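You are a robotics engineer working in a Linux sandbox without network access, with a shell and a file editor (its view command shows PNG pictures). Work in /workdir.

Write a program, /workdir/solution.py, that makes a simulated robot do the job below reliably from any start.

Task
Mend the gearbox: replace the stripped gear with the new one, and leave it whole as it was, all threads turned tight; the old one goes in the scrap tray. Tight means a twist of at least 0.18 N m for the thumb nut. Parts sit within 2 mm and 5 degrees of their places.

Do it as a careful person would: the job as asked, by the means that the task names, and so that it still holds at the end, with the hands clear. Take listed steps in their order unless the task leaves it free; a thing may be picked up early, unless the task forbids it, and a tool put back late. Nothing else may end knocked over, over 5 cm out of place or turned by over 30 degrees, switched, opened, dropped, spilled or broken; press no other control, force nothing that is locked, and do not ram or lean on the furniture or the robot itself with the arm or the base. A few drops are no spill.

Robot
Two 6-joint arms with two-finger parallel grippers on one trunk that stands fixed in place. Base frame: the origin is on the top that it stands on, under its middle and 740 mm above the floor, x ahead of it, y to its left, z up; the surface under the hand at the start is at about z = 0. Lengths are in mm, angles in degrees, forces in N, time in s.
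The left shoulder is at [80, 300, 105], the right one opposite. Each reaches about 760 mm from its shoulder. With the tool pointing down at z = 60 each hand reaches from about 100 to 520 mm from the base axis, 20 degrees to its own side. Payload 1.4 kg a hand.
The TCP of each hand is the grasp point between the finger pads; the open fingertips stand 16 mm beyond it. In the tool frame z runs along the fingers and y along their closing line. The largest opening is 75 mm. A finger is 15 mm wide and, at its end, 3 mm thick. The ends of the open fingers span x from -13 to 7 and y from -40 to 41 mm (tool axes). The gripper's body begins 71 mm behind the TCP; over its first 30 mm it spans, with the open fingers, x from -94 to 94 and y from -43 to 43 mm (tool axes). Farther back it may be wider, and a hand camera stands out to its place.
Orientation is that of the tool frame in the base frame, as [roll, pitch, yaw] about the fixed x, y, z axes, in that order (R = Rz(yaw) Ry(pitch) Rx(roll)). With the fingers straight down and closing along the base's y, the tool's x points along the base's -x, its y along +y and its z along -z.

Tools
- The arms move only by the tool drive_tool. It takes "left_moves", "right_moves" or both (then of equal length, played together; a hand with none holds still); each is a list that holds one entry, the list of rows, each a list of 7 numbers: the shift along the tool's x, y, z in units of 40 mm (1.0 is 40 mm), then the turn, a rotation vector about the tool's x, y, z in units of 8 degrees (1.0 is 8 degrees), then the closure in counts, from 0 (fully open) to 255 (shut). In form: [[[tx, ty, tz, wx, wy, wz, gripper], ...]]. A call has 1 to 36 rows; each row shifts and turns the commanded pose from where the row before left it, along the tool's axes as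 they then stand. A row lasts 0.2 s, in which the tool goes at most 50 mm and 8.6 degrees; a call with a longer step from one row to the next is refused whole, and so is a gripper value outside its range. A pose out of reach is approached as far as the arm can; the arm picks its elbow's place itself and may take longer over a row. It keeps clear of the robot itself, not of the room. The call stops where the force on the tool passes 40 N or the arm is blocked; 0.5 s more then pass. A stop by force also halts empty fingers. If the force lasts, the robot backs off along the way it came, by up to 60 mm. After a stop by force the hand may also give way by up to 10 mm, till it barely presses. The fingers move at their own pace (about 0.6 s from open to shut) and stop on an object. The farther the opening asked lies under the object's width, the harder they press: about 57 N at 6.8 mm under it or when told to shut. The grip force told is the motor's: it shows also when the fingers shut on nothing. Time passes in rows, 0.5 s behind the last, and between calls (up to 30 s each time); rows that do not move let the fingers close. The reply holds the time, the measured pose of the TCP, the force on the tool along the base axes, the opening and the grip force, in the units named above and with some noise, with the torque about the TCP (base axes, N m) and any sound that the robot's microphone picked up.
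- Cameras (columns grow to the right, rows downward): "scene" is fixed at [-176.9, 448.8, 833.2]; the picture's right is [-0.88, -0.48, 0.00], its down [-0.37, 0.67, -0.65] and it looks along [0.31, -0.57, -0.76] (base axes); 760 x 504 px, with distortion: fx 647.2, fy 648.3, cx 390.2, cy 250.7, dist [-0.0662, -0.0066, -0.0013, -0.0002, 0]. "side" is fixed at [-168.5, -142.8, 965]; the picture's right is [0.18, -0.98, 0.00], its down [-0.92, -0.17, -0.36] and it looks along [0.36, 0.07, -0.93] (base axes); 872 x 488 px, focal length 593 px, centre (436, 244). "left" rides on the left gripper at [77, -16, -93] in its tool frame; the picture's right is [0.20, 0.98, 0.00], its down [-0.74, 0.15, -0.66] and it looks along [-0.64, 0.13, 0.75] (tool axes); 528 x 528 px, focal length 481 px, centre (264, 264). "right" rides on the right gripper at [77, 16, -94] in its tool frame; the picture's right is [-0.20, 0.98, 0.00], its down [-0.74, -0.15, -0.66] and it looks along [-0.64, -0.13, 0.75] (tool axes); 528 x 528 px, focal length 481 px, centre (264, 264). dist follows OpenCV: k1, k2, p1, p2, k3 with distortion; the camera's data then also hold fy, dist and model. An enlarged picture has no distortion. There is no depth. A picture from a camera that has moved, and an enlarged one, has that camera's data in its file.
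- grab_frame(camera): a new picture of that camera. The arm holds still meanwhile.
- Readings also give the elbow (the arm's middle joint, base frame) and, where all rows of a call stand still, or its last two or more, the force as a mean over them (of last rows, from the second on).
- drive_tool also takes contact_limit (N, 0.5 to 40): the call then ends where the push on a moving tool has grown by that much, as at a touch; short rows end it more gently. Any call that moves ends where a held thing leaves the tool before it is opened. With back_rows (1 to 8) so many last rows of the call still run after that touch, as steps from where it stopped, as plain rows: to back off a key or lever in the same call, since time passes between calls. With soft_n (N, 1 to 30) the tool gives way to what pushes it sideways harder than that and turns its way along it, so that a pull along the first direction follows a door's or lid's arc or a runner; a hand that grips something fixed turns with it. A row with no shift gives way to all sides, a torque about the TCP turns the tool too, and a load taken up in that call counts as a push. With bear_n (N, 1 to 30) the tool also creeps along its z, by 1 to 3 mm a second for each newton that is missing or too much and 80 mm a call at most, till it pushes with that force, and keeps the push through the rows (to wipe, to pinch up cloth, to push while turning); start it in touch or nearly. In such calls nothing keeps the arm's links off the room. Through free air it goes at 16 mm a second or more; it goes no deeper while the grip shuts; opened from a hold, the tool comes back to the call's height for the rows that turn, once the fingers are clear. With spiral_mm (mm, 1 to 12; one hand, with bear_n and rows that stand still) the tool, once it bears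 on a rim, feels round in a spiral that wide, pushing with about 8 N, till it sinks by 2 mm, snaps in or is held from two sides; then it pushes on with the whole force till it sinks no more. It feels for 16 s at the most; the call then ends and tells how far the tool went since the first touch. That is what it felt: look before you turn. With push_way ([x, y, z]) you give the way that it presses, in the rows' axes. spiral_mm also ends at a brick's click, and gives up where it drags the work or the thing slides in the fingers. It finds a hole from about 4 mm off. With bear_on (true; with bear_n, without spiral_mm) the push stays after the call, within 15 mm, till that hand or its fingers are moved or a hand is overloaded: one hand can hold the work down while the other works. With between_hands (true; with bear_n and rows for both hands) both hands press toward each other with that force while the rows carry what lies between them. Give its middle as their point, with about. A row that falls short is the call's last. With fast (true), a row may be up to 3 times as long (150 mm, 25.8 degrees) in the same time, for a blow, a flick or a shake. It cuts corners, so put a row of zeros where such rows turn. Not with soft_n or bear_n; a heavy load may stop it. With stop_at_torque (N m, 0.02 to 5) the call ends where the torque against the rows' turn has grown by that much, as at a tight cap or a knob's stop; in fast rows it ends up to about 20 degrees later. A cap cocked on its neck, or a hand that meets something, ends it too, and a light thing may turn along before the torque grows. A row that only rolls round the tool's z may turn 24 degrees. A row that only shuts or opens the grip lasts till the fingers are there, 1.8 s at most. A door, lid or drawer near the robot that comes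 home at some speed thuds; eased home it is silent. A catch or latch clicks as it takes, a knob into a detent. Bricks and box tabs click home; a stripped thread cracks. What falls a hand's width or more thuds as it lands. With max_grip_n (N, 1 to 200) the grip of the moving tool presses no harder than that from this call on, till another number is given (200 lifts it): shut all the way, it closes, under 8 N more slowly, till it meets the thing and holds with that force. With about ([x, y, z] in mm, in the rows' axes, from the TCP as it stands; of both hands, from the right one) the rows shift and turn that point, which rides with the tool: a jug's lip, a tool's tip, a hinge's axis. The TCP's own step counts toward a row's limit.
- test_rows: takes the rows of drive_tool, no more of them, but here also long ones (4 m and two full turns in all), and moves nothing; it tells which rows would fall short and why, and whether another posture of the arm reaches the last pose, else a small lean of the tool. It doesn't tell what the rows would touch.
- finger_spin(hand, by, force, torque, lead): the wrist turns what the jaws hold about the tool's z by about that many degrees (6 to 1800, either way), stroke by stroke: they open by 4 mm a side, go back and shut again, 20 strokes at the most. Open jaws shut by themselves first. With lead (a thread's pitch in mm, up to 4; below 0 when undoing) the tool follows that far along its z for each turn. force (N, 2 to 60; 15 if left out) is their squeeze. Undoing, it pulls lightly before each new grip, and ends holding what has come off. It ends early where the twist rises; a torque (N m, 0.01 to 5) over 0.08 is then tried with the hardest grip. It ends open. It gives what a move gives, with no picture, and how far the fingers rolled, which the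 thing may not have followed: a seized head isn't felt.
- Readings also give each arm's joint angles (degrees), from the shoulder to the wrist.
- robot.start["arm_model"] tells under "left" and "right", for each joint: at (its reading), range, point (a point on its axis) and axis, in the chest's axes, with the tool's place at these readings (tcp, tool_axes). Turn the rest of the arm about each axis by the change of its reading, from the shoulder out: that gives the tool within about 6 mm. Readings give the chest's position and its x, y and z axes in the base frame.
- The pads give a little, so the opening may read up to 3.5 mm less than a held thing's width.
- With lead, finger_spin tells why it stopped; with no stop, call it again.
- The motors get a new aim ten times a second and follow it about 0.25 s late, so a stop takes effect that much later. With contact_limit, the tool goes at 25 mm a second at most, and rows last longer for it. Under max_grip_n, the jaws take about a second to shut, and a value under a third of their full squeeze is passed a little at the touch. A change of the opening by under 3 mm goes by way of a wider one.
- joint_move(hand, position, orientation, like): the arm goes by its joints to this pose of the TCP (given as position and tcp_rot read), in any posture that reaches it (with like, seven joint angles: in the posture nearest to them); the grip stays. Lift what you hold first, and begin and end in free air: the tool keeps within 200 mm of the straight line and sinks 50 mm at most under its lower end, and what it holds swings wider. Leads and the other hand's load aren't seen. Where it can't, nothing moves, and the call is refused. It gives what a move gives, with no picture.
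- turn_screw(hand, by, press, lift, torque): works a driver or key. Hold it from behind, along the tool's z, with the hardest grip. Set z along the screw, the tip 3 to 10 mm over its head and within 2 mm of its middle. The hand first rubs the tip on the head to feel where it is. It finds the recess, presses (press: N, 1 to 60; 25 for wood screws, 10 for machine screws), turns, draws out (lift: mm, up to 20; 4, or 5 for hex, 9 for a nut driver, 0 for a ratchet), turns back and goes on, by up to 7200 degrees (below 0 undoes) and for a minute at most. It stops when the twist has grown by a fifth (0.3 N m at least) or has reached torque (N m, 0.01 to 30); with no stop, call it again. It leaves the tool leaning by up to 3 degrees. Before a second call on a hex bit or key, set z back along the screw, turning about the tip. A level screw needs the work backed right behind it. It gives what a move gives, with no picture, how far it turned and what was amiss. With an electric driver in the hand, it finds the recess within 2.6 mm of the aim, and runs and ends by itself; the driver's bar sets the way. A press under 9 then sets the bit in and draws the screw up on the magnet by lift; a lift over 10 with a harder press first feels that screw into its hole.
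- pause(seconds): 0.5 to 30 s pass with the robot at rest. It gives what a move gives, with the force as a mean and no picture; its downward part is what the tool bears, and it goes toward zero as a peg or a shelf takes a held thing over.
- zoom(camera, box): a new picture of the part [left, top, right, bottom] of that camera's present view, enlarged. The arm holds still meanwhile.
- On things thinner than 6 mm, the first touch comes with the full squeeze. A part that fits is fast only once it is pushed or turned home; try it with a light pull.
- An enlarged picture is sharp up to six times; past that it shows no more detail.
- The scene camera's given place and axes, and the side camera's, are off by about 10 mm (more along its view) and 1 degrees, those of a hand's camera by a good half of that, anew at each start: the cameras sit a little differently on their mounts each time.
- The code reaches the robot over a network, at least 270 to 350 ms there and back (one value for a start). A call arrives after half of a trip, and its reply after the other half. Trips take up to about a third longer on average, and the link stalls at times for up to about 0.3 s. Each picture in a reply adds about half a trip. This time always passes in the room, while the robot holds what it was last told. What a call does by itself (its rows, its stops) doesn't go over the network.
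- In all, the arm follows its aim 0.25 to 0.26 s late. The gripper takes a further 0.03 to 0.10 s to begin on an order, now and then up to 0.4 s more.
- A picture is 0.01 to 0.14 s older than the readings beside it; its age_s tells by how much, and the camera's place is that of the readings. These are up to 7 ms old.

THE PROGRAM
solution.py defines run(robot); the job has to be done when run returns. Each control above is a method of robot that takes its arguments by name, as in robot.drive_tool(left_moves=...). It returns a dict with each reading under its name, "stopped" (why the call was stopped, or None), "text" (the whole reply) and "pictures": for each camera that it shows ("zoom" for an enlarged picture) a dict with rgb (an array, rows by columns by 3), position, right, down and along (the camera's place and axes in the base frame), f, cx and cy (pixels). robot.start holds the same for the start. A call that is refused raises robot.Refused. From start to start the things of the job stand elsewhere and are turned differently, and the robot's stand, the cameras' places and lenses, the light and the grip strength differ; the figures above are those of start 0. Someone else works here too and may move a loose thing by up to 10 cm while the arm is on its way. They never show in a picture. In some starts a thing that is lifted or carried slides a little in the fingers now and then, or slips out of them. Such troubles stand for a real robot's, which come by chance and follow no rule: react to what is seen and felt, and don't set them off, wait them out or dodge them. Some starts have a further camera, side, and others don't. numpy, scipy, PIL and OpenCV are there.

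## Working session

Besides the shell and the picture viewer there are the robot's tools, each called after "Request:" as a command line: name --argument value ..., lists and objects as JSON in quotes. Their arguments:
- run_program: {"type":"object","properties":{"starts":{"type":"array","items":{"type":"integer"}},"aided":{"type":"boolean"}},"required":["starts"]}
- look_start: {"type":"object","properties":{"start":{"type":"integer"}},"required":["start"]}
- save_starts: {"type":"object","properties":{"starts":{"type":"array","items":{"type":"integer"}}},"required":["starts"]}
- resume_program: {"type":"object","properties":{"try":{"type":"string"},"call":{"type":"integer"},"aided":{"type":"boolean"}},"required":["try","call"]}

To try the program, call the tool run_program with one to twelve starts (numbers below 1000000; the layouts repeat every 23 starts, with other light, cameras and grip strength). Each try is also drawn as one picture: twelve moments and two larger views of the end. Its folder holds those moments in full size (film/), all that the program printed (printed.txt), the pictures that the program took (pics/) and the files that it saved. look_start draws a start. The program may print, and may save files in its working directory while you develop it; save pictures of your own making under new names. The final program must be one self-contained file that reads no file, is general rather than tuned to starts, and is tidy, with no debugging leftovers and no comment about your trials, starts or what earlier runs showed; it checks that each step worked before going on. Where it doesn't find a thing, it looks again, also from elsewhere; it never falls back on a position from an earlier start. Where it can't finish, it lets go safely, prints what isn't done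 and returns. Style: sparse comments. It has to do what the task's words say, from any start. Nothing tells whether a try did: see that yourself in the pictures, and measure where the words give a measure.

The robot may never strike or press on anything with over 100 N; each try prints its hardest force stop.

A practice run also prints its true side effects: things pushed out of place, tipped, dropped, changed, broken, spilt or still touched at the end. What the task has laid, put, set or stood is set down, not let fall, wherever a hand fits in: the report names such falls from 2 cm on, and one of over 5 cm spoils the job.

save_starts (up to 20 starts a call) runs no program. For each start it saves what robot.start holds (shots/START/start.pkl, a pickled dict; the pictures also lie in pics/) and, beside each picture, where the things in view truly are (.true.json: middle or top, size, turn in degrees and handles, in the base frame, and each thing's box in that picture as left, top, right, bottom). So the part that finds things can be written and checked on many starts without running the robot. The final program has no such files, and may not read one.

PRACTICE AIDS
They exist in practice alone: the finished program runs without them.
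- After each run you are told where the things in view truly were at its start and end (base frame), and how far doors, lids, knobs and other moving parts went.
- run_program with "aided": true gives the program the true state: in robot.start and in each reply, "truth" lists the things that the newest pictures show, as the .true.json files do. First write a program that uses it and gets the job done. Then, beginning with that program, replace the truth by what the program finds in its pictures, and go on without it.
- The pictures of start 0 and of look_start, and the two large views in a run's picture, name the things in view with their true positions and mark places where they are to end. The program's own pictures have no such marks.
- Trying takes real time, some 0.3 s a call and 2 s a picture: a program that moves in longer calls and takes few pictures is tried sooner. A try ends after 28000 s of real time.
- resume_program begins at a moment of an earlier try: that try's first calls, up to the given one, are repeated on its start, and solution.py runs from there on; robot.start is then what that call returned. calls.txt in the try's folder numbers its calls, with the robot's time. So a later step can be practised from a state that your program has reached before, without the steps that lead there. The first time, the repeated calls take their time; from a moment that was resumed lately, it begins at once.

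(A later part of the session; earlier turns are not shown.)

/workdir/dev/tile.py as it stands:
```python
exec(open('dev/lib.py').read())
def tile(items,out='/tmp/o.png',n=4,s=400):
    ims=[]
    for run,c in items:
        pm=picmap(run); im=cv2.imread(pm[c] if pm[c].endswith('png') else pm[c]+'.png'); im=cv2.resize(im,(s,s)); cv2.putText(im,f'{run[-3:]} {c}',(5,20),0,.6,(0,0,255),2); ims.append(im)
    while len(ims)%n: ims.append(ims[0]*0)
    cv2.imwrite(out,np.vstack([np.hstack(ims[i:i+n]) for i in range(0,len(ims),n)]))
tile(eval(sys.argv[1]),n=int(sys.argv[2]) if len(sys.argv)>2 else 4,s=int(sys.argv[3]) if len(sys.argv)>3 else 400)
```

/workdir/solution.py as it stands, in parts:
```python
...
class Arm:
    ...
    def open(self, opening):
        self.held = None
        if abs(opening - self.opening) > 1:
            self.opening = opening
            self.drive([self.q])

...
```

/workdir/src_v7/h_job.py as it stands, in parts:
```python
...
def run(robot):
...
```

Request:
run_program --starts '[1001,2002,3003,4004,5005,6006,7007,8008,9009,10010,11011,12012]'

```text
start 1001: the program ran to its end; ended at 685 s after 437 calls; force stops 0; side effects: none; picture: runs/046_start1001/film.png
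truly, at the start (base frame, mm): wrist gearbox middle [142.0, -23.0, 46.0], turned -122.0 degrees; steel pinion middle [160.0, 7.0, 56.0], turned -107.0 degrees; output gear middle [118.0, -61.0, 56.0], turned -113.0 degrees; new gear middle [3.0, -175.0, 10.0], turned 126.0 degrees; clear cover middle [142.0, -23.0, 76.0], turned -122.0 degrees; thumb nut middle [142.0, -23.0, 93.0], turned -122.0 degrees; stripped gear middle [142.0, -23.0, 56.0], turned -122.0 degrees; scrap tray top [210.0, 180.0, 4.0], turned -90.0 degrees; leaflet middle [495.0, -205.0, 133.0], turned -93.0 degrees; lid middle [525.0, 240.0, 153.0], turned -80.0 degrees; penetrating oil can middle [525.0, 240.0, 81.0], turned -80.0 degrees; spacer sleeve middle [260.0, 290.0, 15.0], turned -80.0 degrees; scrap tray middle [210.0, 180.0, 15.0], turned -90.0 degrees; parts bin middle [525.0, -510.0, 63.0], turned -90.0 degrees
truly, at the end (base frame, mm): wrist gearbox middle [142.0, -23.0, 46.0], turned -122.0 degrees; steel pinion middle [160.0, 7.0, 56.0], turned -104.0 degrees; output gear middle [118.0, -62.0, 56.0], turned -112.0 degrees; new gear middle [142.0, -23.0, 56.0], turned 102.0 degrees; clear cover middle [142.0, -23.0, 76.0], turned -122.0 degrees; thumb nut middle [142.0, -23.0, 93.0], turned 156.0 degrees; stripped gear middle [210.0, 180.0, 14.0], turned -90.0 degrees; scrap tray top [210.0, 180.0, 4.0], turned -90.0 degrees; spacer sleeve middle [260.0, 290.0, 15.0], turned -80.0 degrees; scrap tray middle [210.0, 180.0, 15.0], turned -90.0 degrees; parts bin middle [525.0, -510.0, 63.0], turned -90.0 degrees; lid middle [525.0, 240.0, 153.0], turned -80.0 degrees; leaflet middle [495.0, -205.0, 133.0], turned -93.0 degrees; penetrating oil can middle [525.0, 240.0,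 81.0], turned -80.0 degrees
The gearbox is mended and the stripped gear is in the scrap tray.

start 2002: the program ran to its end; ended at 880 s after 591 calls; force stops 0; side effects: none; picture: runs/046_start2002/film.png
truly, at the start (base frame, mm): wrist gearbox middle [311.0, -164.0, 46.0], turned -91.0 degrees; steel pinion middle [312.0, -129.0, 56.0], turned -76.0 degrees; output gear middle [311.0, -210.0, 56.0], turned -82.0 degrees; new gear middle [133.0, -152.0, 10.0], turned -124.0 degrees; clear cover middle [311.0, -164.0, 76.0], turned -91.0 degrees; thumb nut middle [311.0, -164.0, 93.0], turned -91.0 degrees; stripped gear middle [311.0, -164.0, 56.0], turned -91.0 degrees; scrap tray top [210.0, 180.0, 4.0], turned -90.0 degrees; lid middle [525.0, 240.0, 153.0], turned -80.0 degrees; penetrating oil can middle [525.0, 240.0, 81.0], turned -80.0 degrees; spacer sleeve middle [260.0, 290.0, 15.0], turned -80.0 degrees; leaflet middle [478.0, -80.0, 133.0], turned -86.0 degrees; scrap tray middle [210.0, 180.0, 15.0], turned -90.0 degrees; parts bin middle [525.0, -510.0, 63.0], turned -90.0 degrees
truly, at the end (base frame, mm): wrist gearbox middle [311.0, -164.0, 46.0], turned -91.0 degrees; steel pinion middle [312.0, -129.0, 56.0], turned -76.0 degrees; output gear middle [311.0, -210.0, 56.0], turned -82.0 degrees; new gear middle [311.0, -164.0, 56.0], turned -45.0 degrees; clear cover middle [311.0, -164.0, 76.0], turned -90.0 degrees; thumb nut middle [311.0, -164.0, 93.0], turned 175.0 degrees; stripped gear middle [211.0, 185.0, 14.0], turned -50.0 degrees; scrap tray top [210.0, 180.0, 4.0], turned -90.0 degrees; spacer sleeve middle [260.0, 290.0, 15.0], turned -80.0 degrees; scrap tray middle [210.0, 180.0, 15.0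], turned -90.0 degrees; parts bin middle [525.0, -510.0, 63.0], turned -90.0 degrees; lid middle [525.0, 240.0, 153.0], turned -80.0 degrees; penetrating oil can middle [525.0, 240.0, 81.0], turned -80.0 degrees; leaflet middle [478.0, -80.0, 133.0], turned -86.0 degrees
The gearbox is mended and the stripped gear is in the scrap tray.

start 3003: the program ran to its end; ended at 633 s after 404 calls; force stops 0; side effects: none; picture: runs/046_start3003/film.png
truly, at the start (base frame, mm): wrist gearbox middle [209.0, -120.0, 46.0], turned -70.0 degrees; steel pinion middle [197.0, -87.0, 56.0], turned -55.0 degrees; output gear middle [224.0, -163.0, 56.0], turned -61.0 degrees; new gear middle [98.0, -18.0, 10.0], turned -32.0 degrees; clear cover middle [209.0, -120.0, 76.0], turned -70.0 degrees; thumb nut middle [209.0, -120.0, 93.0], turned -70.0 degrees; stripped gear middle [209.0, -120.0, 56.0], turned -70.0 degrees; scrap tray top [210.0, 180.0, 4.0], turned -90.0 degrees; lid middle [525.0, 240.0, 153.0], turned -80.0 degrees; penetrating oil can middle [525.0, 240.0, 81.0], turned -80.0 degrees; leaflet middle [445.0, -194.0, 133.0], turned -81.0 degrees; spacer sleeve middle [260.0, 290.0, 15.0], turned -80.0 degrees; scrap tray middle [210.0, 180.0, 15.0], turned -90.0 degrees; parts bin middle [525.0, -510.0, 63.0], turned -90.0 degrees
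truly, at the end (base frame, mm): wrist gearbox middle [209.0, -120.0, 46.0], turned -70.0 degrees; steel pinion middle [197.0, -87.0, 56.0], turned -55.0 degrees; output gear middle [224.0, -163.0, 56.0], turned -61.0 degrees; new gear middle [209.0, -120.0, 56.0], turned -3.0 degrees; clear cover middle [208.0, -120.0, 76.0], turned -70.0 degrees; thumb nut middle [209.0, -120.0, 93.0], turned -23.0 degrees; stripped gear middle [211.0, 182.0, 14.0], turned 150.0 degrees; scrap tray top [210.0, 180.0, 4.0], turned -90.0 degrees; spacer sleeve middle [260.0, 290.0, 15.0], turned -80.0 degrees; scrap tray middle [210.0, 180.0, 15.0], turned -90.0 degrees; leaflet middle [445.0, -194.0, 133.0], turned -81.0 degrees; parts bin middle [525.0, -510.0, 63.0], turned -90.0 degrees; lid middle [525.0, 240.0, 153.0], turned -80.0 degrees; penetrating oil can middle [525.0, 240.0, 81.0], turned -80.0 degrees
The gearbox is mended and the stripped gear is in the scrap tray.

start 4004: the program ran to its end; ended at 697 s after 443 calls; force stops 0; side effects: none; picture: runs/046_start4004/film.png
truly, at the start (base frame, mm): wrist gearbox middle [269.0, -161.0, 46.0], turned -116.0 degrees; steel pinion middle [285.0, -130.0, 56.0], turned -101.0 degrees; output gear middle [249.0, -202.0, 56.0], turned -107.0 degrees; new gear middle [21.0, -167.0, 10.0], turned -23.0 degrees; clear cover middle [269.0, -161.0, 76.0], turned -116.0 degrees; thumb nut middle [269.0, -161.0, 93.0], turned -116.0 degrees; stripped gear middle [269.0, -161.0, 56.0], turned -116.0 degrees; scrap tray top [210.0, 180.0, 4.0], turned -90.0 degrees; lid middle [525.0, 240.0, 153.0], turned -80.0 degrees; penetrating oil can middle [525.0, 240.0, 81.0], turned -80.0 degrees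; spacer sleeve middle [260.0, 290.0, 15.0], turned -80.0 degrees; leaflet middle [520.0, -112.0, 133.0], turned -83.0 degrees; scrap tray middle [210.0, 180.0, 15.0], turned -90.0 degrees; parts bin middle [525.0, -510.0, 63.0], turned -90.0 degrees
truly, at the end (base frame, mm): wrist gearbox middle [269.0, -161.0, 46.0], turned -116.0 degrees; steel pinion middle [285.0, -130.0, 56.0], turned -101.0 degrees; output gear middle [249.0, -202.0, 56.0], turned -107.0 degrees; new gear middle [269.0, -162.0, 56.0], turned 63.0 degrees; clear cover middle [269.0, -162.0, 76.0], turned -116.0 degrees; thumb nut middle [269.0, -161.0, 93.0], turned -63.0 degrees; stripped gear middle [210.0, 180.0, 14.0], turned -110.0 degrees; scrap tray top [210.0, 180.0, 4.0], turned -90.0 degrees; spacer sleeve middle [260.0, 290.0, 15.0], turned -80.0 degrees; scrap tray middle [210.0, 180.0, 15.0], turned -90.0 degrees; parts bin middle [525.0, -510.0, 63.0], turned -90.0 degrees; lid middle [525.0, 240.0, 153.0], turned -80.0 degrees; penetrating oil can middle [525.0, 240.0, 81.0], turned -80.0 degrees; leaflet middle [520.0, -112.0, 133.0], turned -83.0 degrees
The gearbox is mended and the stripped gear is in the scrap tray.

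start 5005: the program ran to its end; ended at 707 s after 431 calls; force stops 0; side effects: none; picture: runs/046_start5005/film.png
truly, at the start (base frame, mm): wrist gearbox middle [191.0, 55.0, 46.0], turned -72.0 degrees; steel pinion middle [181.0, 89.0, 56.0], turned -57.0 degrees; output gear middle [205.0, 12.0, 56.0], turned -63.0 degrees; new gear middle [66.0, -134.0, 10.0], turned 166.0 degrees; clear cover middle [191.0, 55.0, 76.0], turned -72.0 degrees; thumb nut middle [191.0, 55.0, 93.0], turned -72.0 degrees; stripped gear middle [191.0, 55.0, 56.0], turned -72.0 degrees; scrap tray top [210.0, 380.0, 4.0], turned -90.0 degrees; lid middle [525.0, 440.0, 153.0], turned -80.0 degrees; penetrating oil can middle [525.0, 440.0, 81.0], turned -80.0 degrees; parts bin middle [525.0, -310.0, 63.0], turned -90.0 degrees; spacer sleeve middle [260.0, 490.0, 15.0], turned -80.0 degrees; scrap tray middle [210.0, 380.0, 15.0], turned -90.0 degrees; leaflet middle [435.0, 81.0, 133.0], turned -77.0 degrees; parts bin middle [525.0, -690.0, 63.0], turned -87.0 degrees
truly, at the end (base frame, mm): wrist gearbox middle [191.0, 55.0, 46.0], turned -72.0 degrees; steel pinion middle [180.0, 89.0, 56.0], turned -57.0 degrees; output gear middle [205.0, 12.0, 56.0], turned -62.0 degrees; new gear middle [191.0, 55.0, 56.0], turned -141.0 degrees; clear cover middle [191.0, 55.0, 76.0], turned -72.0 degrees; thumb nut middle [191.0, 55.0, 93.0], turned -25.0 degrees; stripped gear middle [210.0, 379.0, 14.0], turned 132.0 degrees; scrap tray top [210.0, 380.0, 4.0], turned -90.0 degrees; scrap tray middle [210.0, 380.0, 15.0], turned -90.0 degrees; spacer sleeve middle [260.0, 490.0, 15.0], turned -80.0 degrees; penetrating oil can middle [525.0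, 440.0, 81.0], turned -80.0 degrees; parts bin middle [525.0, -310.0, 63.0], turned -90.0 degrees; knurled nut middle [245.0, -758.0, 7.0], turned -90.0 degrees; knurled nut middle [245.0, -814.0, 7.0], turned -90.0 degrees; leaflet middle [435.0, 81.0, 133.0], turned -77.0 degrees; brass roller middle [120.0, -815.0, 19.0], turned -90.0 degrees
The gearbox is mended and the stripped gear is in the scrap tray.

start 6006: the program ran to its end; ended at 730 s after 456 calls; force stops 0; side effects: none; picture: runs/046_start6006/film.png
truly, at the start (base frame, mm): wrist gearbox middle [157.0, 97.0, 46.0], turned -60.0 degrees; steel pinion middle [139.0, 128.0, 56.0], turned -45.0 degrees; output gear middle [180.0, 58.0, 56.0], turned -51.0 degrees; new gear middle [82.0, -162.0, 10.0], turned 87.0 degrees; clear cover middle [157.0, 97.0, 76.0], turned -60.0 degrees; thumb nut middle [157.0, 97.0, 93.0], turned -60.0 degrees; stripped gear middle [157.0, 97.0, 56.0], turned -60.0 degrees; scrap tray top [210.0, 380.0, 4.0], turned -90.0 degrees; parts bin middle [525.0, -310.0, 63.0], turned -90.0 degrees; scrap tray middle [210.0, 380.0, 15.0], turned -90.0 degrees; spacer sleeve middle [260.0, 490.0, 15.0], turned -80.0 degrees; lid middle [525.0, 440.0, 153.0], turned -80.0 degrees; penetrating oil can middle [525.0, 440.0, 81.0], turned -80.0 degrees; leaflet middle [414.0, 38.0, 133.0], turned -89.0 degrees; parts bin middle [525.0, -690.0, 63.0], turned -87.0 degrees
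truly, at the end (base frame, mm): wrist gearbox middle [157.0, 97.0, 46.0], turned -60.0 degrees; steel pinion middle [140.0, 128.0, 56.0], turned -44.0 degrees; output gear middle [180.0, 58.0, 56.0], turned -51.0 degrees; new gear middle [157.0, 97.0, 56.0], turned -61.0 degrees; clear cover middle [158.0, 97.0, 76.0], turned -60.0 degrees; thumb nut middle [157.0, 97.0, 93.0], turned -29.0 degrees; stripped gear middle [211.0, 379.0, 14.0], turned 131.0 degrees; scrap tray top [210.0, 380.0, 4.0], turned -90.0 degrees; scrap tray middle [210.0, 380.0, 15.0], turned -90.0 degrees; spacer sleeve middle [260.0, 490.0, 15.0], turned -80.0 degrees; lid middle [525.0, 440.0, 153.0], turned -80.0 degrees; penetrating oil can middle [525.0, 440.0, 81.0], turned -80.0 degrees; knurled nut middle [245.0, -758.0, 7.0], turned -90.0 degrees; parts bin middle [525.0, -310.0, 63.0], turned -90.0 degrees; knurled nut middle [245.0, -814.0, 7.0], turned -90.0 degrees; parts bin middle [525.0, -690.0, 63.0], turned -87.0 degrees
The gearbox is mended and the stripped gear is in the scrap tray.

start 7007: the program ran to its end; ended at 670 s after 401 calls; force stops 0; side effects: none; picture: runs/046_start7007/film.png
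truly, at the start (base frame, mm): wrist gearbox middle [134.0, 120.0, 46.0], turned -9.0 degrees; steel pinion middle [99.0, 126.0, 56.0], turned 6.0 degrees; output gear middle [179.0, 113.0, 56.0], turned 0.0 degrees; new gear middle [155.0, -113.0, 10.0], turned -144.0 degrees; clear cover middle [134.0, 120.0, 76.0], turned -9.0 degrees; thumb nut middle [134.0, 120.0, 93.0], turned -9.0 degrees; stripped gear middle [134.0, 120.0, 56.0], turned -9.0 degrees; scrap tray top [210.0, 380.0, 4.0], turned -90.0 degrees; lid middle [525.0, 440.0, 153.0], turned -80.0 degrees; parts bin middle [525.0, -310.0, 63.0], turned -90.0 degrees; penetrating oil can middle [525.0, 440.0, 81.0], turned -80.0 degrees; spacer sleeve middle [260.0, 490.0, 15.0], turned -80.0 degrees; scrap tray middle [210.0, 380.0, 15.0], turned -90.0 degrees; leaflet middle [405.0, 98.0, 133.0], turned -84.0 degrees; parts bin middle [525.0, -690.0, 63.0], turned -87.0 degrees
truly, at the end (base frame, mm): wrist gearbox middle [134.0, 120.0, 46.0], turned -9.0 degrees; steel pinion middle [99.0, 126.0, 56.0], turned 6.0 degrees; output gear middle [179.0, 112.0, 56.0], turned 0.0 degrees; new gear middle [134.0, 120.0, 56.0], turned 125.0 degrees; clear cover middle [134.0, 120.0, 76.0], turned -10.0 degrees; thumb nut middle [134.0, 120.0, 93.0], turned 49.0 degrees; stripped gear middle [207.0, 383.0, 14.0], turned 131.0 degrees; scrap tray top [210.0, 380.0, 4.0], turned -90.0 degrees; scrap tray middle [210.0, 380.0, 15.0], turned -90.0 degrees; spacer sleeve middle [260.0, 490.0, 15.0], turned -80.0 degrees; lid middle [525.0, 440.0, 153.0], turned -80.0 degrees; penetrating oil can middle [525.0, 440.0, 81.0], turned -80.0 degrees; parts bin middle [525.0, -310.0, 63.0], turned -90.0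 degrees; knurled nut middle [245.0, -758.0, 7.0], turned -90.0 degrees; leaflet middle [405.0, 98.0, 133.0], turned -84.0 degrees; knurled nut middle [245.0, -814.0, 7.0], turned -90.0 degrees
The gearbox is mended and the stripped gear is in the scrap tray.

start 8008: the program ran to its end; ended at 643 s after 396 calls; force stops 0; side effects: none; picture: runs/046_start8008/film.png
truly, at the start (base frame, mm): wrist gearbox middle [265.0, -46.0, 46.0], turned -71.0 degrees; steel pinion middle [253.0, -12.0, 56.0], turned -56.0 degrees; output gear middle [279.0, -89.0, 56.0], turned -62.0 degrees; new gear middle [180.0, -217.0, 10.0], turned 105.0 degrees; clear cover middle [265.0, -46.0, 76.0], turned -71.0 degrees; thumb nut middle [265.0, -46.0, 93.0], turned -71.0 degrees; stripped gear middle [265.0, -46.0, 56.0], turned -71.0 degrees; scrap tray top [210.0, 180.0, 4.0], turned -90.0 degrees; lid middle [525.0, 240.0, 153.0], turned -80.0 degrees; leaflet middle [500.0, -134.0, 133.0], turned -94.0 degrees; penetrating oil can middle [525.0, 240.0, 81.0], turned -80.0 degrees; spacer sleeve middle [260.0, 290.0, 15.0], turned -80.0 degrees; scrap tray middle [210.0, 180.0, 15.0], turned -90.0 degrees; parts bin middle [525.0, -510.0, 63.0], turned -90.0 degrees
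truly, at the end (base frame, mm): wrist gearbox middle [265.0, -46.0, 46.0], turned -71.0 degrees; steel pinion middle [253.0, -12.0, 56.0], turned -56.0 degrees; output gear middle [279.0, -89.0, 56.0], turned -62.0 degrees; new gear middle [265.0, -45.0, 56.0], turned 154.0 degrees; clear cover middle [265.0, -46.0, 76.0], turned -71.0 degrees; thumb nut middle [265.0, -46.0, 93.0], turned -29.0 degrees; stripped gear middle [208.0, 182.0, 14.0], turned 50.0 degrees; scrap tray top [210.0, 180.0, 4.0], turned -90.0 degrees; spacer sleeve middle [260.0, 290.0, 15.0], turned -80.0 degrees; scrap tray middle [210.0, 180.0, 15.0], turned -90.0 degrees; parts bin middle [525.0, -510.0, 63.0], turned -90.0 degrees; lid middle [525.0, 240.0, 153.0], turned -80.0 degrees; penetrating oil can middle [525.0, 240.0, 81.0], turned -80.0 degrees; leaflet middle [500.0, -134.0, 133.0], turned -94.0 degrees
The gearbox is mended and the stripped gear is in the scrap tray.

start 9009: the program ran to its end; ended at 698 s after 407 calls; force stops 0; side effects: none; picture: runs/046_start9009/film.png
truly, at the start (base frame, mm): wrist gearbox middle [152.0, 20.0, 46.0], turned -90.0 degrees; steel pinion middle [153.0, 55.0, 56.0], turned -75.0 degrees; output gear middle [152.0, -25.0, 56.0], turned -81.0 degrees; new gear middle [220.0, -157.0, 10.0], turned -98.0 degrees; clear cover middle [152.0, 20.0, 76.0], turned -90.0 degrees; thumb nut middle [152.0, 20.0, 93.0], turned -90.0 degrees; stripped gear middle [152.0, 20.0, 56.0], turned -90.0 degrees; scrap tray top [210.0, 380.0, 4.0], turned -90.0 degrees; parts bin middle [525.0, -310.0, 63.0], turned -90.0 degrees; scrap tray middle [210.0, 380.0, 15.0], turned -90.0 degrees; leaflet middle [430.0,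 132.0, 133.0], turned -87.0 degrees; spacer sleeve middle [260.0, 490.0, 15.0], turned -80.0 degrees; lid middle [525.0, 440.0, 153.0], turned -80.0 degrees; penetrating oil can middle [525.0, 440.0, 81.0], turned -80.0 degrees
truly, at the end (base frame, mm): wrist gearbox middle [152.0, 20.0, 46.0], turned -90.0 degrees; steel pinion middle [153.0, 56.0, 56.0], turned -76.0 degrees; output gear middle [152.0, -25.0, 56.0], turned -81.0 degrees; new gear middle [152.0, 20.0, 56.0], turned 180.0 degrees; clear cover middle [152.0, 21.0, 76.0], turned -90.0 degrees; thumb nut middle [152.0, 20.0, 93.0], turned -51.0 degrees; stripped gear middle [206.0, 383.0, 14.0], turned -28.0 degrees; scrap tray top [210.0, 380.0, 4.0], turned -90.0 degrees; scrap tray middle [210.0, 380.0, 15.0], turned -90.0 degrees; spacer sleeve middle [260.0, 490.0, 15.0], turned -80.0 degrees; lid middle [525.0, 440.0, 153.0], turned -80.0 degrees; penetrating oil can middle [525.0, 440.0, 81.0], turned -80.0 degrees; parts bin middle [525.0, -310.0, 63.0], turned -90.0 degrees; leaflet middle [430.0, 132.0, 133.0], turned -87.0 degrees; knurled nut middle [245.0, -758.0, 7.0], turned -90.0 degrees; knurled nut middle [245.0, -814.0, 7.0], turned -90.0 degrees
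The gearbox is mended and the stripped gear is in the scrap tray.

start 10010: the program ran to its end; ended at 872 s after 572 calls; force stops 0; side effects: none; picture: runs/046_start10010/film.png
truly, at the start (base frame, mm): wrist gearbox middle [297.0, -442.0, 46.0], turned -92.0 degrees; steel pinion middle [298.0, -407.0, 56.0], turned -77.0 degrees; output gear middle [295.0, -487.0, 56.0], turned -83.0 degrees; new gear middle [78.0, -109.0, 10.0], turned -63.0 degrees; clear cover middle [297.0, -442.0, 76.0], turned -92.0 degrees; thumb nut middle [297.0, -442.0, 93.0], turned -92.0 degrees; stripped gear middle [297.0, -442.0, 56.0], turned -92.0 degrees; scrap tray top [206.0, -81.0, 4.0], turned -92.0 degrees; leaflet middle [456.0, -255.0, 133.0], turned -91.0 degrees; lid middle [525.0, 140.0, 153.0], turned -80.0 degrees; spacer sleeve middle [260.0, 190.0, 15.0], turned -80.0 degrees; penetrating oil can middle [525.0, 140.0, 81.0], turned -80.0 degrees; scrap tray middle [206.0, -81.0, 15.0], turned -92.0 degrees; parts bin middle [525.0, 630.0, 63.0], turned -93.0 degrees; parts bin middle [525.0, -610.0, 63.0], turned -90.0 degrees
truly, at the end (base frame, mm): wrist gearbox middle [297.0, -442.0, 46.0], turned -92.0 degrees; steel pinion middle [298.0, -407.0, 56.0], turned -60.0 degrees; output gear middle [295.0, -488.0, 56.0], turned -73.0 degrees; new gear middle [296.0, -442.0, 56.0], turned 166.0 degrees; clear cover middle [296.0, -442.0, 76.0], turned -92.0 degrees; thumb nut middle [297.0, -442.0, 93.0], turned -44.0 degrees; stripped gear middle [206.0, -77.0, 14.0], turned 69.0 degrees; scrap tray top [206.0, -81.0, 4.0], turned -92.0 degrees; spacer sleeve middle [260.0, 190.0, 15.0], turned -80.0 degrees; leaflet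 middle [456.0, -255.0, 133.0], turned -91.0 degrees; scrap tray middle [206.0, -81.0, 15.0], turned -92.0 degrees; parts bin middle [525.0, -610.0, 63.0], turned -90.0 degrees; parts bin middle [525.0, 630.0, 63.0], turned -93.0 degrees; lid middle [525.0, 140.0, 153.0], turned -80.0 degrees; penetrating oil can middle [525.0, 140.0, 81.0], turned -80.0 degrees
The gearbox is mended and the stripped gear is in the scrap tray.

start 11011: the program ran to its end; ended at 726 s after 427 calls; force stops 0; side effects: none; picture: runs/046_start11011/film.png
truly, at the start (base frame, mm): wrist gearbox middle [213.0, 117.0, 46.0], turned -31.0 degrees; steel pinion middle [182.0, 136.0, 56.0], turned -16.0 degrees; output gear middle [251.0, 94.0, 56.0], turned -22.0 degrees; new gear middle [58.0, -83.0, 10.0], turned 39.0 degrees; clear cover middle [213.0, 117.0, 76.0], turned -31.0 degrees; thumb nut middle [213.0, 117.0, 93.0], turned -31.0 degrees; stripped gear middle [213.0, 117.0, 56.0], turned -31.0 degrees; scrap tray top [210.0, 380.0, 4.0], turned -90.0 degrees; parts bin middle [525.0, -310.0, 63.0], turned -90.0 degrees; lid middle [525.0, 440.0, 153.0], turned -80.0 degrees; penetrating oil can middle [525.0, 440.0, 81.0], turned -80.0 degrees; scrap tray middle [210.0, 380.0, 15.0], turned -90.0 degrees; spacer sleeve middle [260.0, 490.0, 15.0], turned -80.0 degrees; leaflet middle [475.0, 11.0, 133.0], turned -80.0 degrees; parts bin middle [525.0, -690.0, 63.0], turned -87.0 degrees
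truly, at the end (base frame, mm): wrist gearbox middle [213.0, 118.0, 46.0], turned -31.0 degrees; steel pinion middle [183.0, 136.0, 56.0], turned -16.0 degrees; output gear middle [252.0, 94.0, 56.0], turned -22.0 degrees; new gear middle [213.0, 118.0, 56.0], turned -53.0 degrees; clear cover middle [213.0, 118.0, 76.0], turned -31.0 degrees; thumb nut middle [213.0, 118.0, 93.0], turned 13.0 degrees; stripped gear middle [216.0, 352.0, 14.0], turned 129.0 degrees; scrap tray top [210.0, 380.0, 4.0], turned -90.0 degrees; scrap tray middle [210.0, 380.0, 15.0], turned -90.0 degrees; spacer sleeve middle [260.0, 490.0, 15.0], turned -80.0 degrees; lid middle [525.0, 440.0, 153.0], turned -80.0 degrees; penetrating oil can middle [525.0, 440.0, 81.0], turned -80.0 degrees; parts bin middle [525.0, -310.0, 63.0], turned -90.0 degrees; knurled nut middle [245.0, -758.0, 7.0], turned -90.0 degrees; knurled nut middle [245.0, -814.0, 7.0], turned -90.0 degrees; brass roller middle [120.0, -815.0, 19.0], turned -90.0 degrees
The gearbox is mended and the stripped gear is in the scrap tray.

start 12012: the program ran to its end; ended at 677 s after 415 calls; force stops 0; side effects: none; picture: runs/046_start12012/film.png
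truly, at the start (base frame, mm): wrist gearbox middle [193.0, -111.0, 46.0], turned -90.0 degrees; steel pinion middle [193.0, -75.0, 56.0], turned -75.0 degrees; output gear middle [193.0, -156.0, 56.0], turned -81.0 degrees; new gear middle [32.0, -151.0, 10.0], turned -60.0 degrees; clear cover middle [193.0, -111.0, 76.0], turned -90.0 degrees; thumb nut middle [193.0, -111.0, 93.0], turned -90.0 degrees; stripped gear middle [193.0, -111.0, 56.0], turned -90.0 degrees; scrap tray top [210.0, 180.0, 4.0], turned -90.0 degrees; lid middle [525.0, 240.0, 153.0], turned -80.0 degrees; penetrating oil can middle [525.0, 240.0, 81.0], turned -80.0 degrees; spacer sleeve middle [260.0, 290.0, 15.0], turned -80.0 degrees; parts bin middle [525.0, -510.0, 63.0], turned -90.0 degrees; scrap tray middle [210.0, 180.0, 15.0], turned -90.0 degrees; leaflet middle [406.0, -81.0, 133.0], turned -96.0 degrees
truly, at the end (base frame, mm): wrist gearbox middle [194.0, -111.0, 46.0], turned -90.0 degrees; steel pinion middle [194.0, -75.0, 56.0], turned -75.0 degrees; output gear middle [194.0, -156.0, 56.0], turned -81.0 degrees; new gear middle [194.0, -111.0, 56.0], turned -134.0 degrees; clear cover middle [194.0, -111.0, 76.0], turned -90.0 degrees; thumb nut middle [194.0, -111.0, 93.0], turned -58.0 degrees; stripped gear middle [210.0, 180.0, 14.0], turned 90.0 degrees; scrap tray top [210.0, 180.0, 4.0], turned -90.0 degrees; spacer sleeve middle [260.0, 290.0, 15.0], turned -80.0 degrees; scrap tray middle [210.0, 180.0, 15.0], turned -90.0 degrees; parts bin middle [525.0, -510.0, 63.0], turned -90.0 degrees; lid middle [525.0, 240.0, 153.0], turned -80.0 degrees; penetrating oil can middle [525.0, 240.0, 81.0], turned -80.0 degrees; leaflet middle [406.0, -81.0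, 133.0], turned -96.0 degrees
The gearbox is mended and the stripped gear is in the scrap tray.
```

```bash
cd /workdir && cmp solution.py runs/046_start1001/solution.py && echo same && python3 - <<'E'
import glob,cv2,numpy as np
ims=[]
for d in sorted(glob.glob('runs/046*'),key=lambda d:int(d.split('start')[1]))+['runs/045_start552']:
    L=[l.split() for l in open(d+'/calls.txt')]
    print(d,len(L),'pauses',[int(l[0]) for l in L if l[3]=='pause'])
    if '046' in d:
        im=cv2.imread(d+'/film.png')[600:1000,18:622]; im=cv2.resize(im,(400,265),interpolation=cv2.INTER_AREA); cv2.putText(im,d.split('start')[1],(5,20),0,.6,(0,0,255),2); ims.append(im)
cv2.imwrite('/tmp/o.png',np.vstack([np.hstack(ims[i:i+4]) for i in (0,4,8)]))
E
grep -h -B2 "TROUBLE Slipped" runs/045_start552/log.txt | cut -c1-110
```

```text
same
runs/046_start1001 437 pauses [417, 418, 420, 421, 423, 424]
runs/046_start2002 591 pauses [568, 569, 571, 572, 574, 575, 577, 578]
runs/046_start3003 404 pauses [381, 382, 384, 385, 387, 388, 390, 391]
runs/046_start4004 443 pauses [420, 421, 423, 424, 426, 427, 429, 430]
runs/046_start5005 431 pauses [408, 409, 411, 412, 414, 415, 417, 418]
runs/046_start6006 456 pauses [237, 433, 434, 436, 437, 439, 440, 442, 443]
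runs/046_start7007 401 pauses [378, 379, 381, 382, 384, 385, 387, 388]
runs/046_start8008 396 pauses [370, 371, 373, 374, 376, 377, 379, 380, 382, 383]
runs/046_start9009 407 pauses [384, 385, 387, 388, 390, 391, 393, 394]
runs/046_start10010 572 pauses [549, 550, 552, 553, 555, 556, 558, 559]
runs/046_start11011 427 pauses [393, 394, 396, 397, 399, 400, 402, 403]
runs/046_start12012 415 pauses [392, 393, 395, 396, 398, 399, 401, 402]
runs/045_start552 439 pauses [116, 257, 301, 419, 420, 422, 423, 425, 426]
[115 192]    r travel<approach<go 26 p [ 193.2 -379.2   82.9] F [ 0.2  0.1 -0.6] Tz -0.01 w 23.0 0.0 heard: th
[116 193]    r drive<travel<approach 0 seconds=0.7 p [ 193.2 -379.2   82.9] F [ 0.  -1.4  0. ] Tz -0.02 w 23.0
[116 193] TROUBLE Slipped the thumb nut slipped out of the fingers drive<follow<travel<approach<go
--
[256 378]    r travel<approach<go 24 p [ 201.5 -482.8  106.5] F [-0.2  0.8  0.2] Tz 0.0 w 17.7 0.1 stopped in 
[257 380]    r drive<travel<approach 0 seconds=0.7 p [ 201.6 -482.9  106.5] F [-0.7  1.2  0.2] Tz 0.02 w 17.7 
[257 380] TROUBLE Slipped the cover slipped out of the fingers drive<follow<travel<approach<go
--
[300 436]    r travel<approach<go 16 p [ 178.  -169.3  104.8] F [0.3 0.5 0.1] Tz 0.01 w 23.2 0.1 stopped in ro
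[301 437]    r drive<travel<approach 0 seconds=0.7 p [ 177.9 -169.7  104.8] F [-0.4  0.4 -0.2] Tz 0.0 w 23.2 0
[301 437] TROUBLE Slipped the thumb nut slipped out of the fingers drive<follow<travel<approach<go
```

View /tmp/o.png

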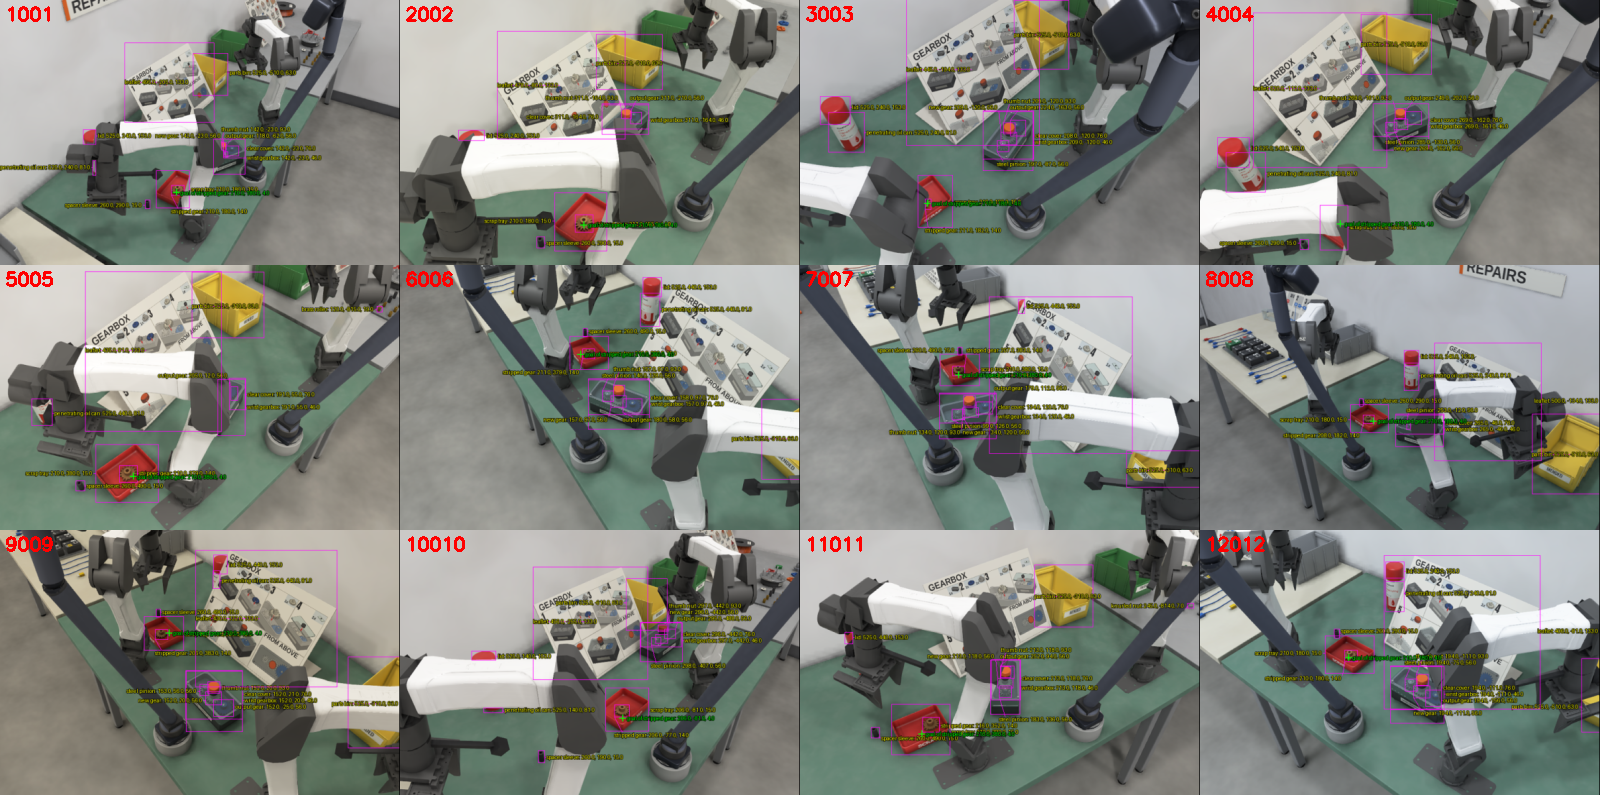

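```bash
cd /workdir && python3 - <<'E'
import subprocess
L=[l.split() for l in open('runs/046_start6006/calls.txt')]
g=[int(l[0]) for l in L if l[3]=='grab_frame']
sel=[c for c in g if c<237][-2:]+[c for c in g if c>237][:6]
subprocess.run(['python3','dev/tile.py',str([('046_start6006',c) for c in sel]),'4','280'])
E
```

```text
(no output)
```

View /tmp/o.png

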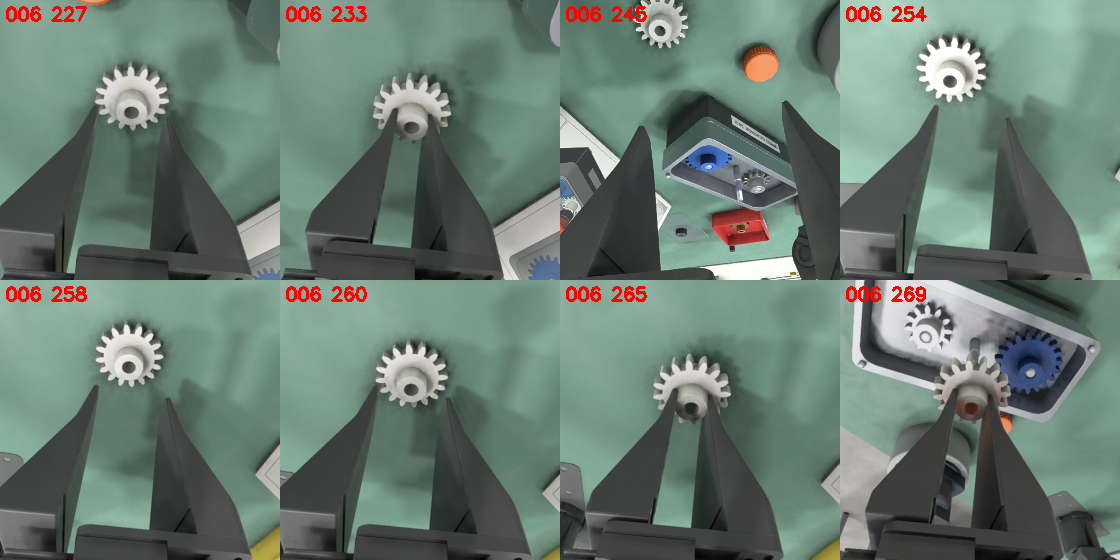

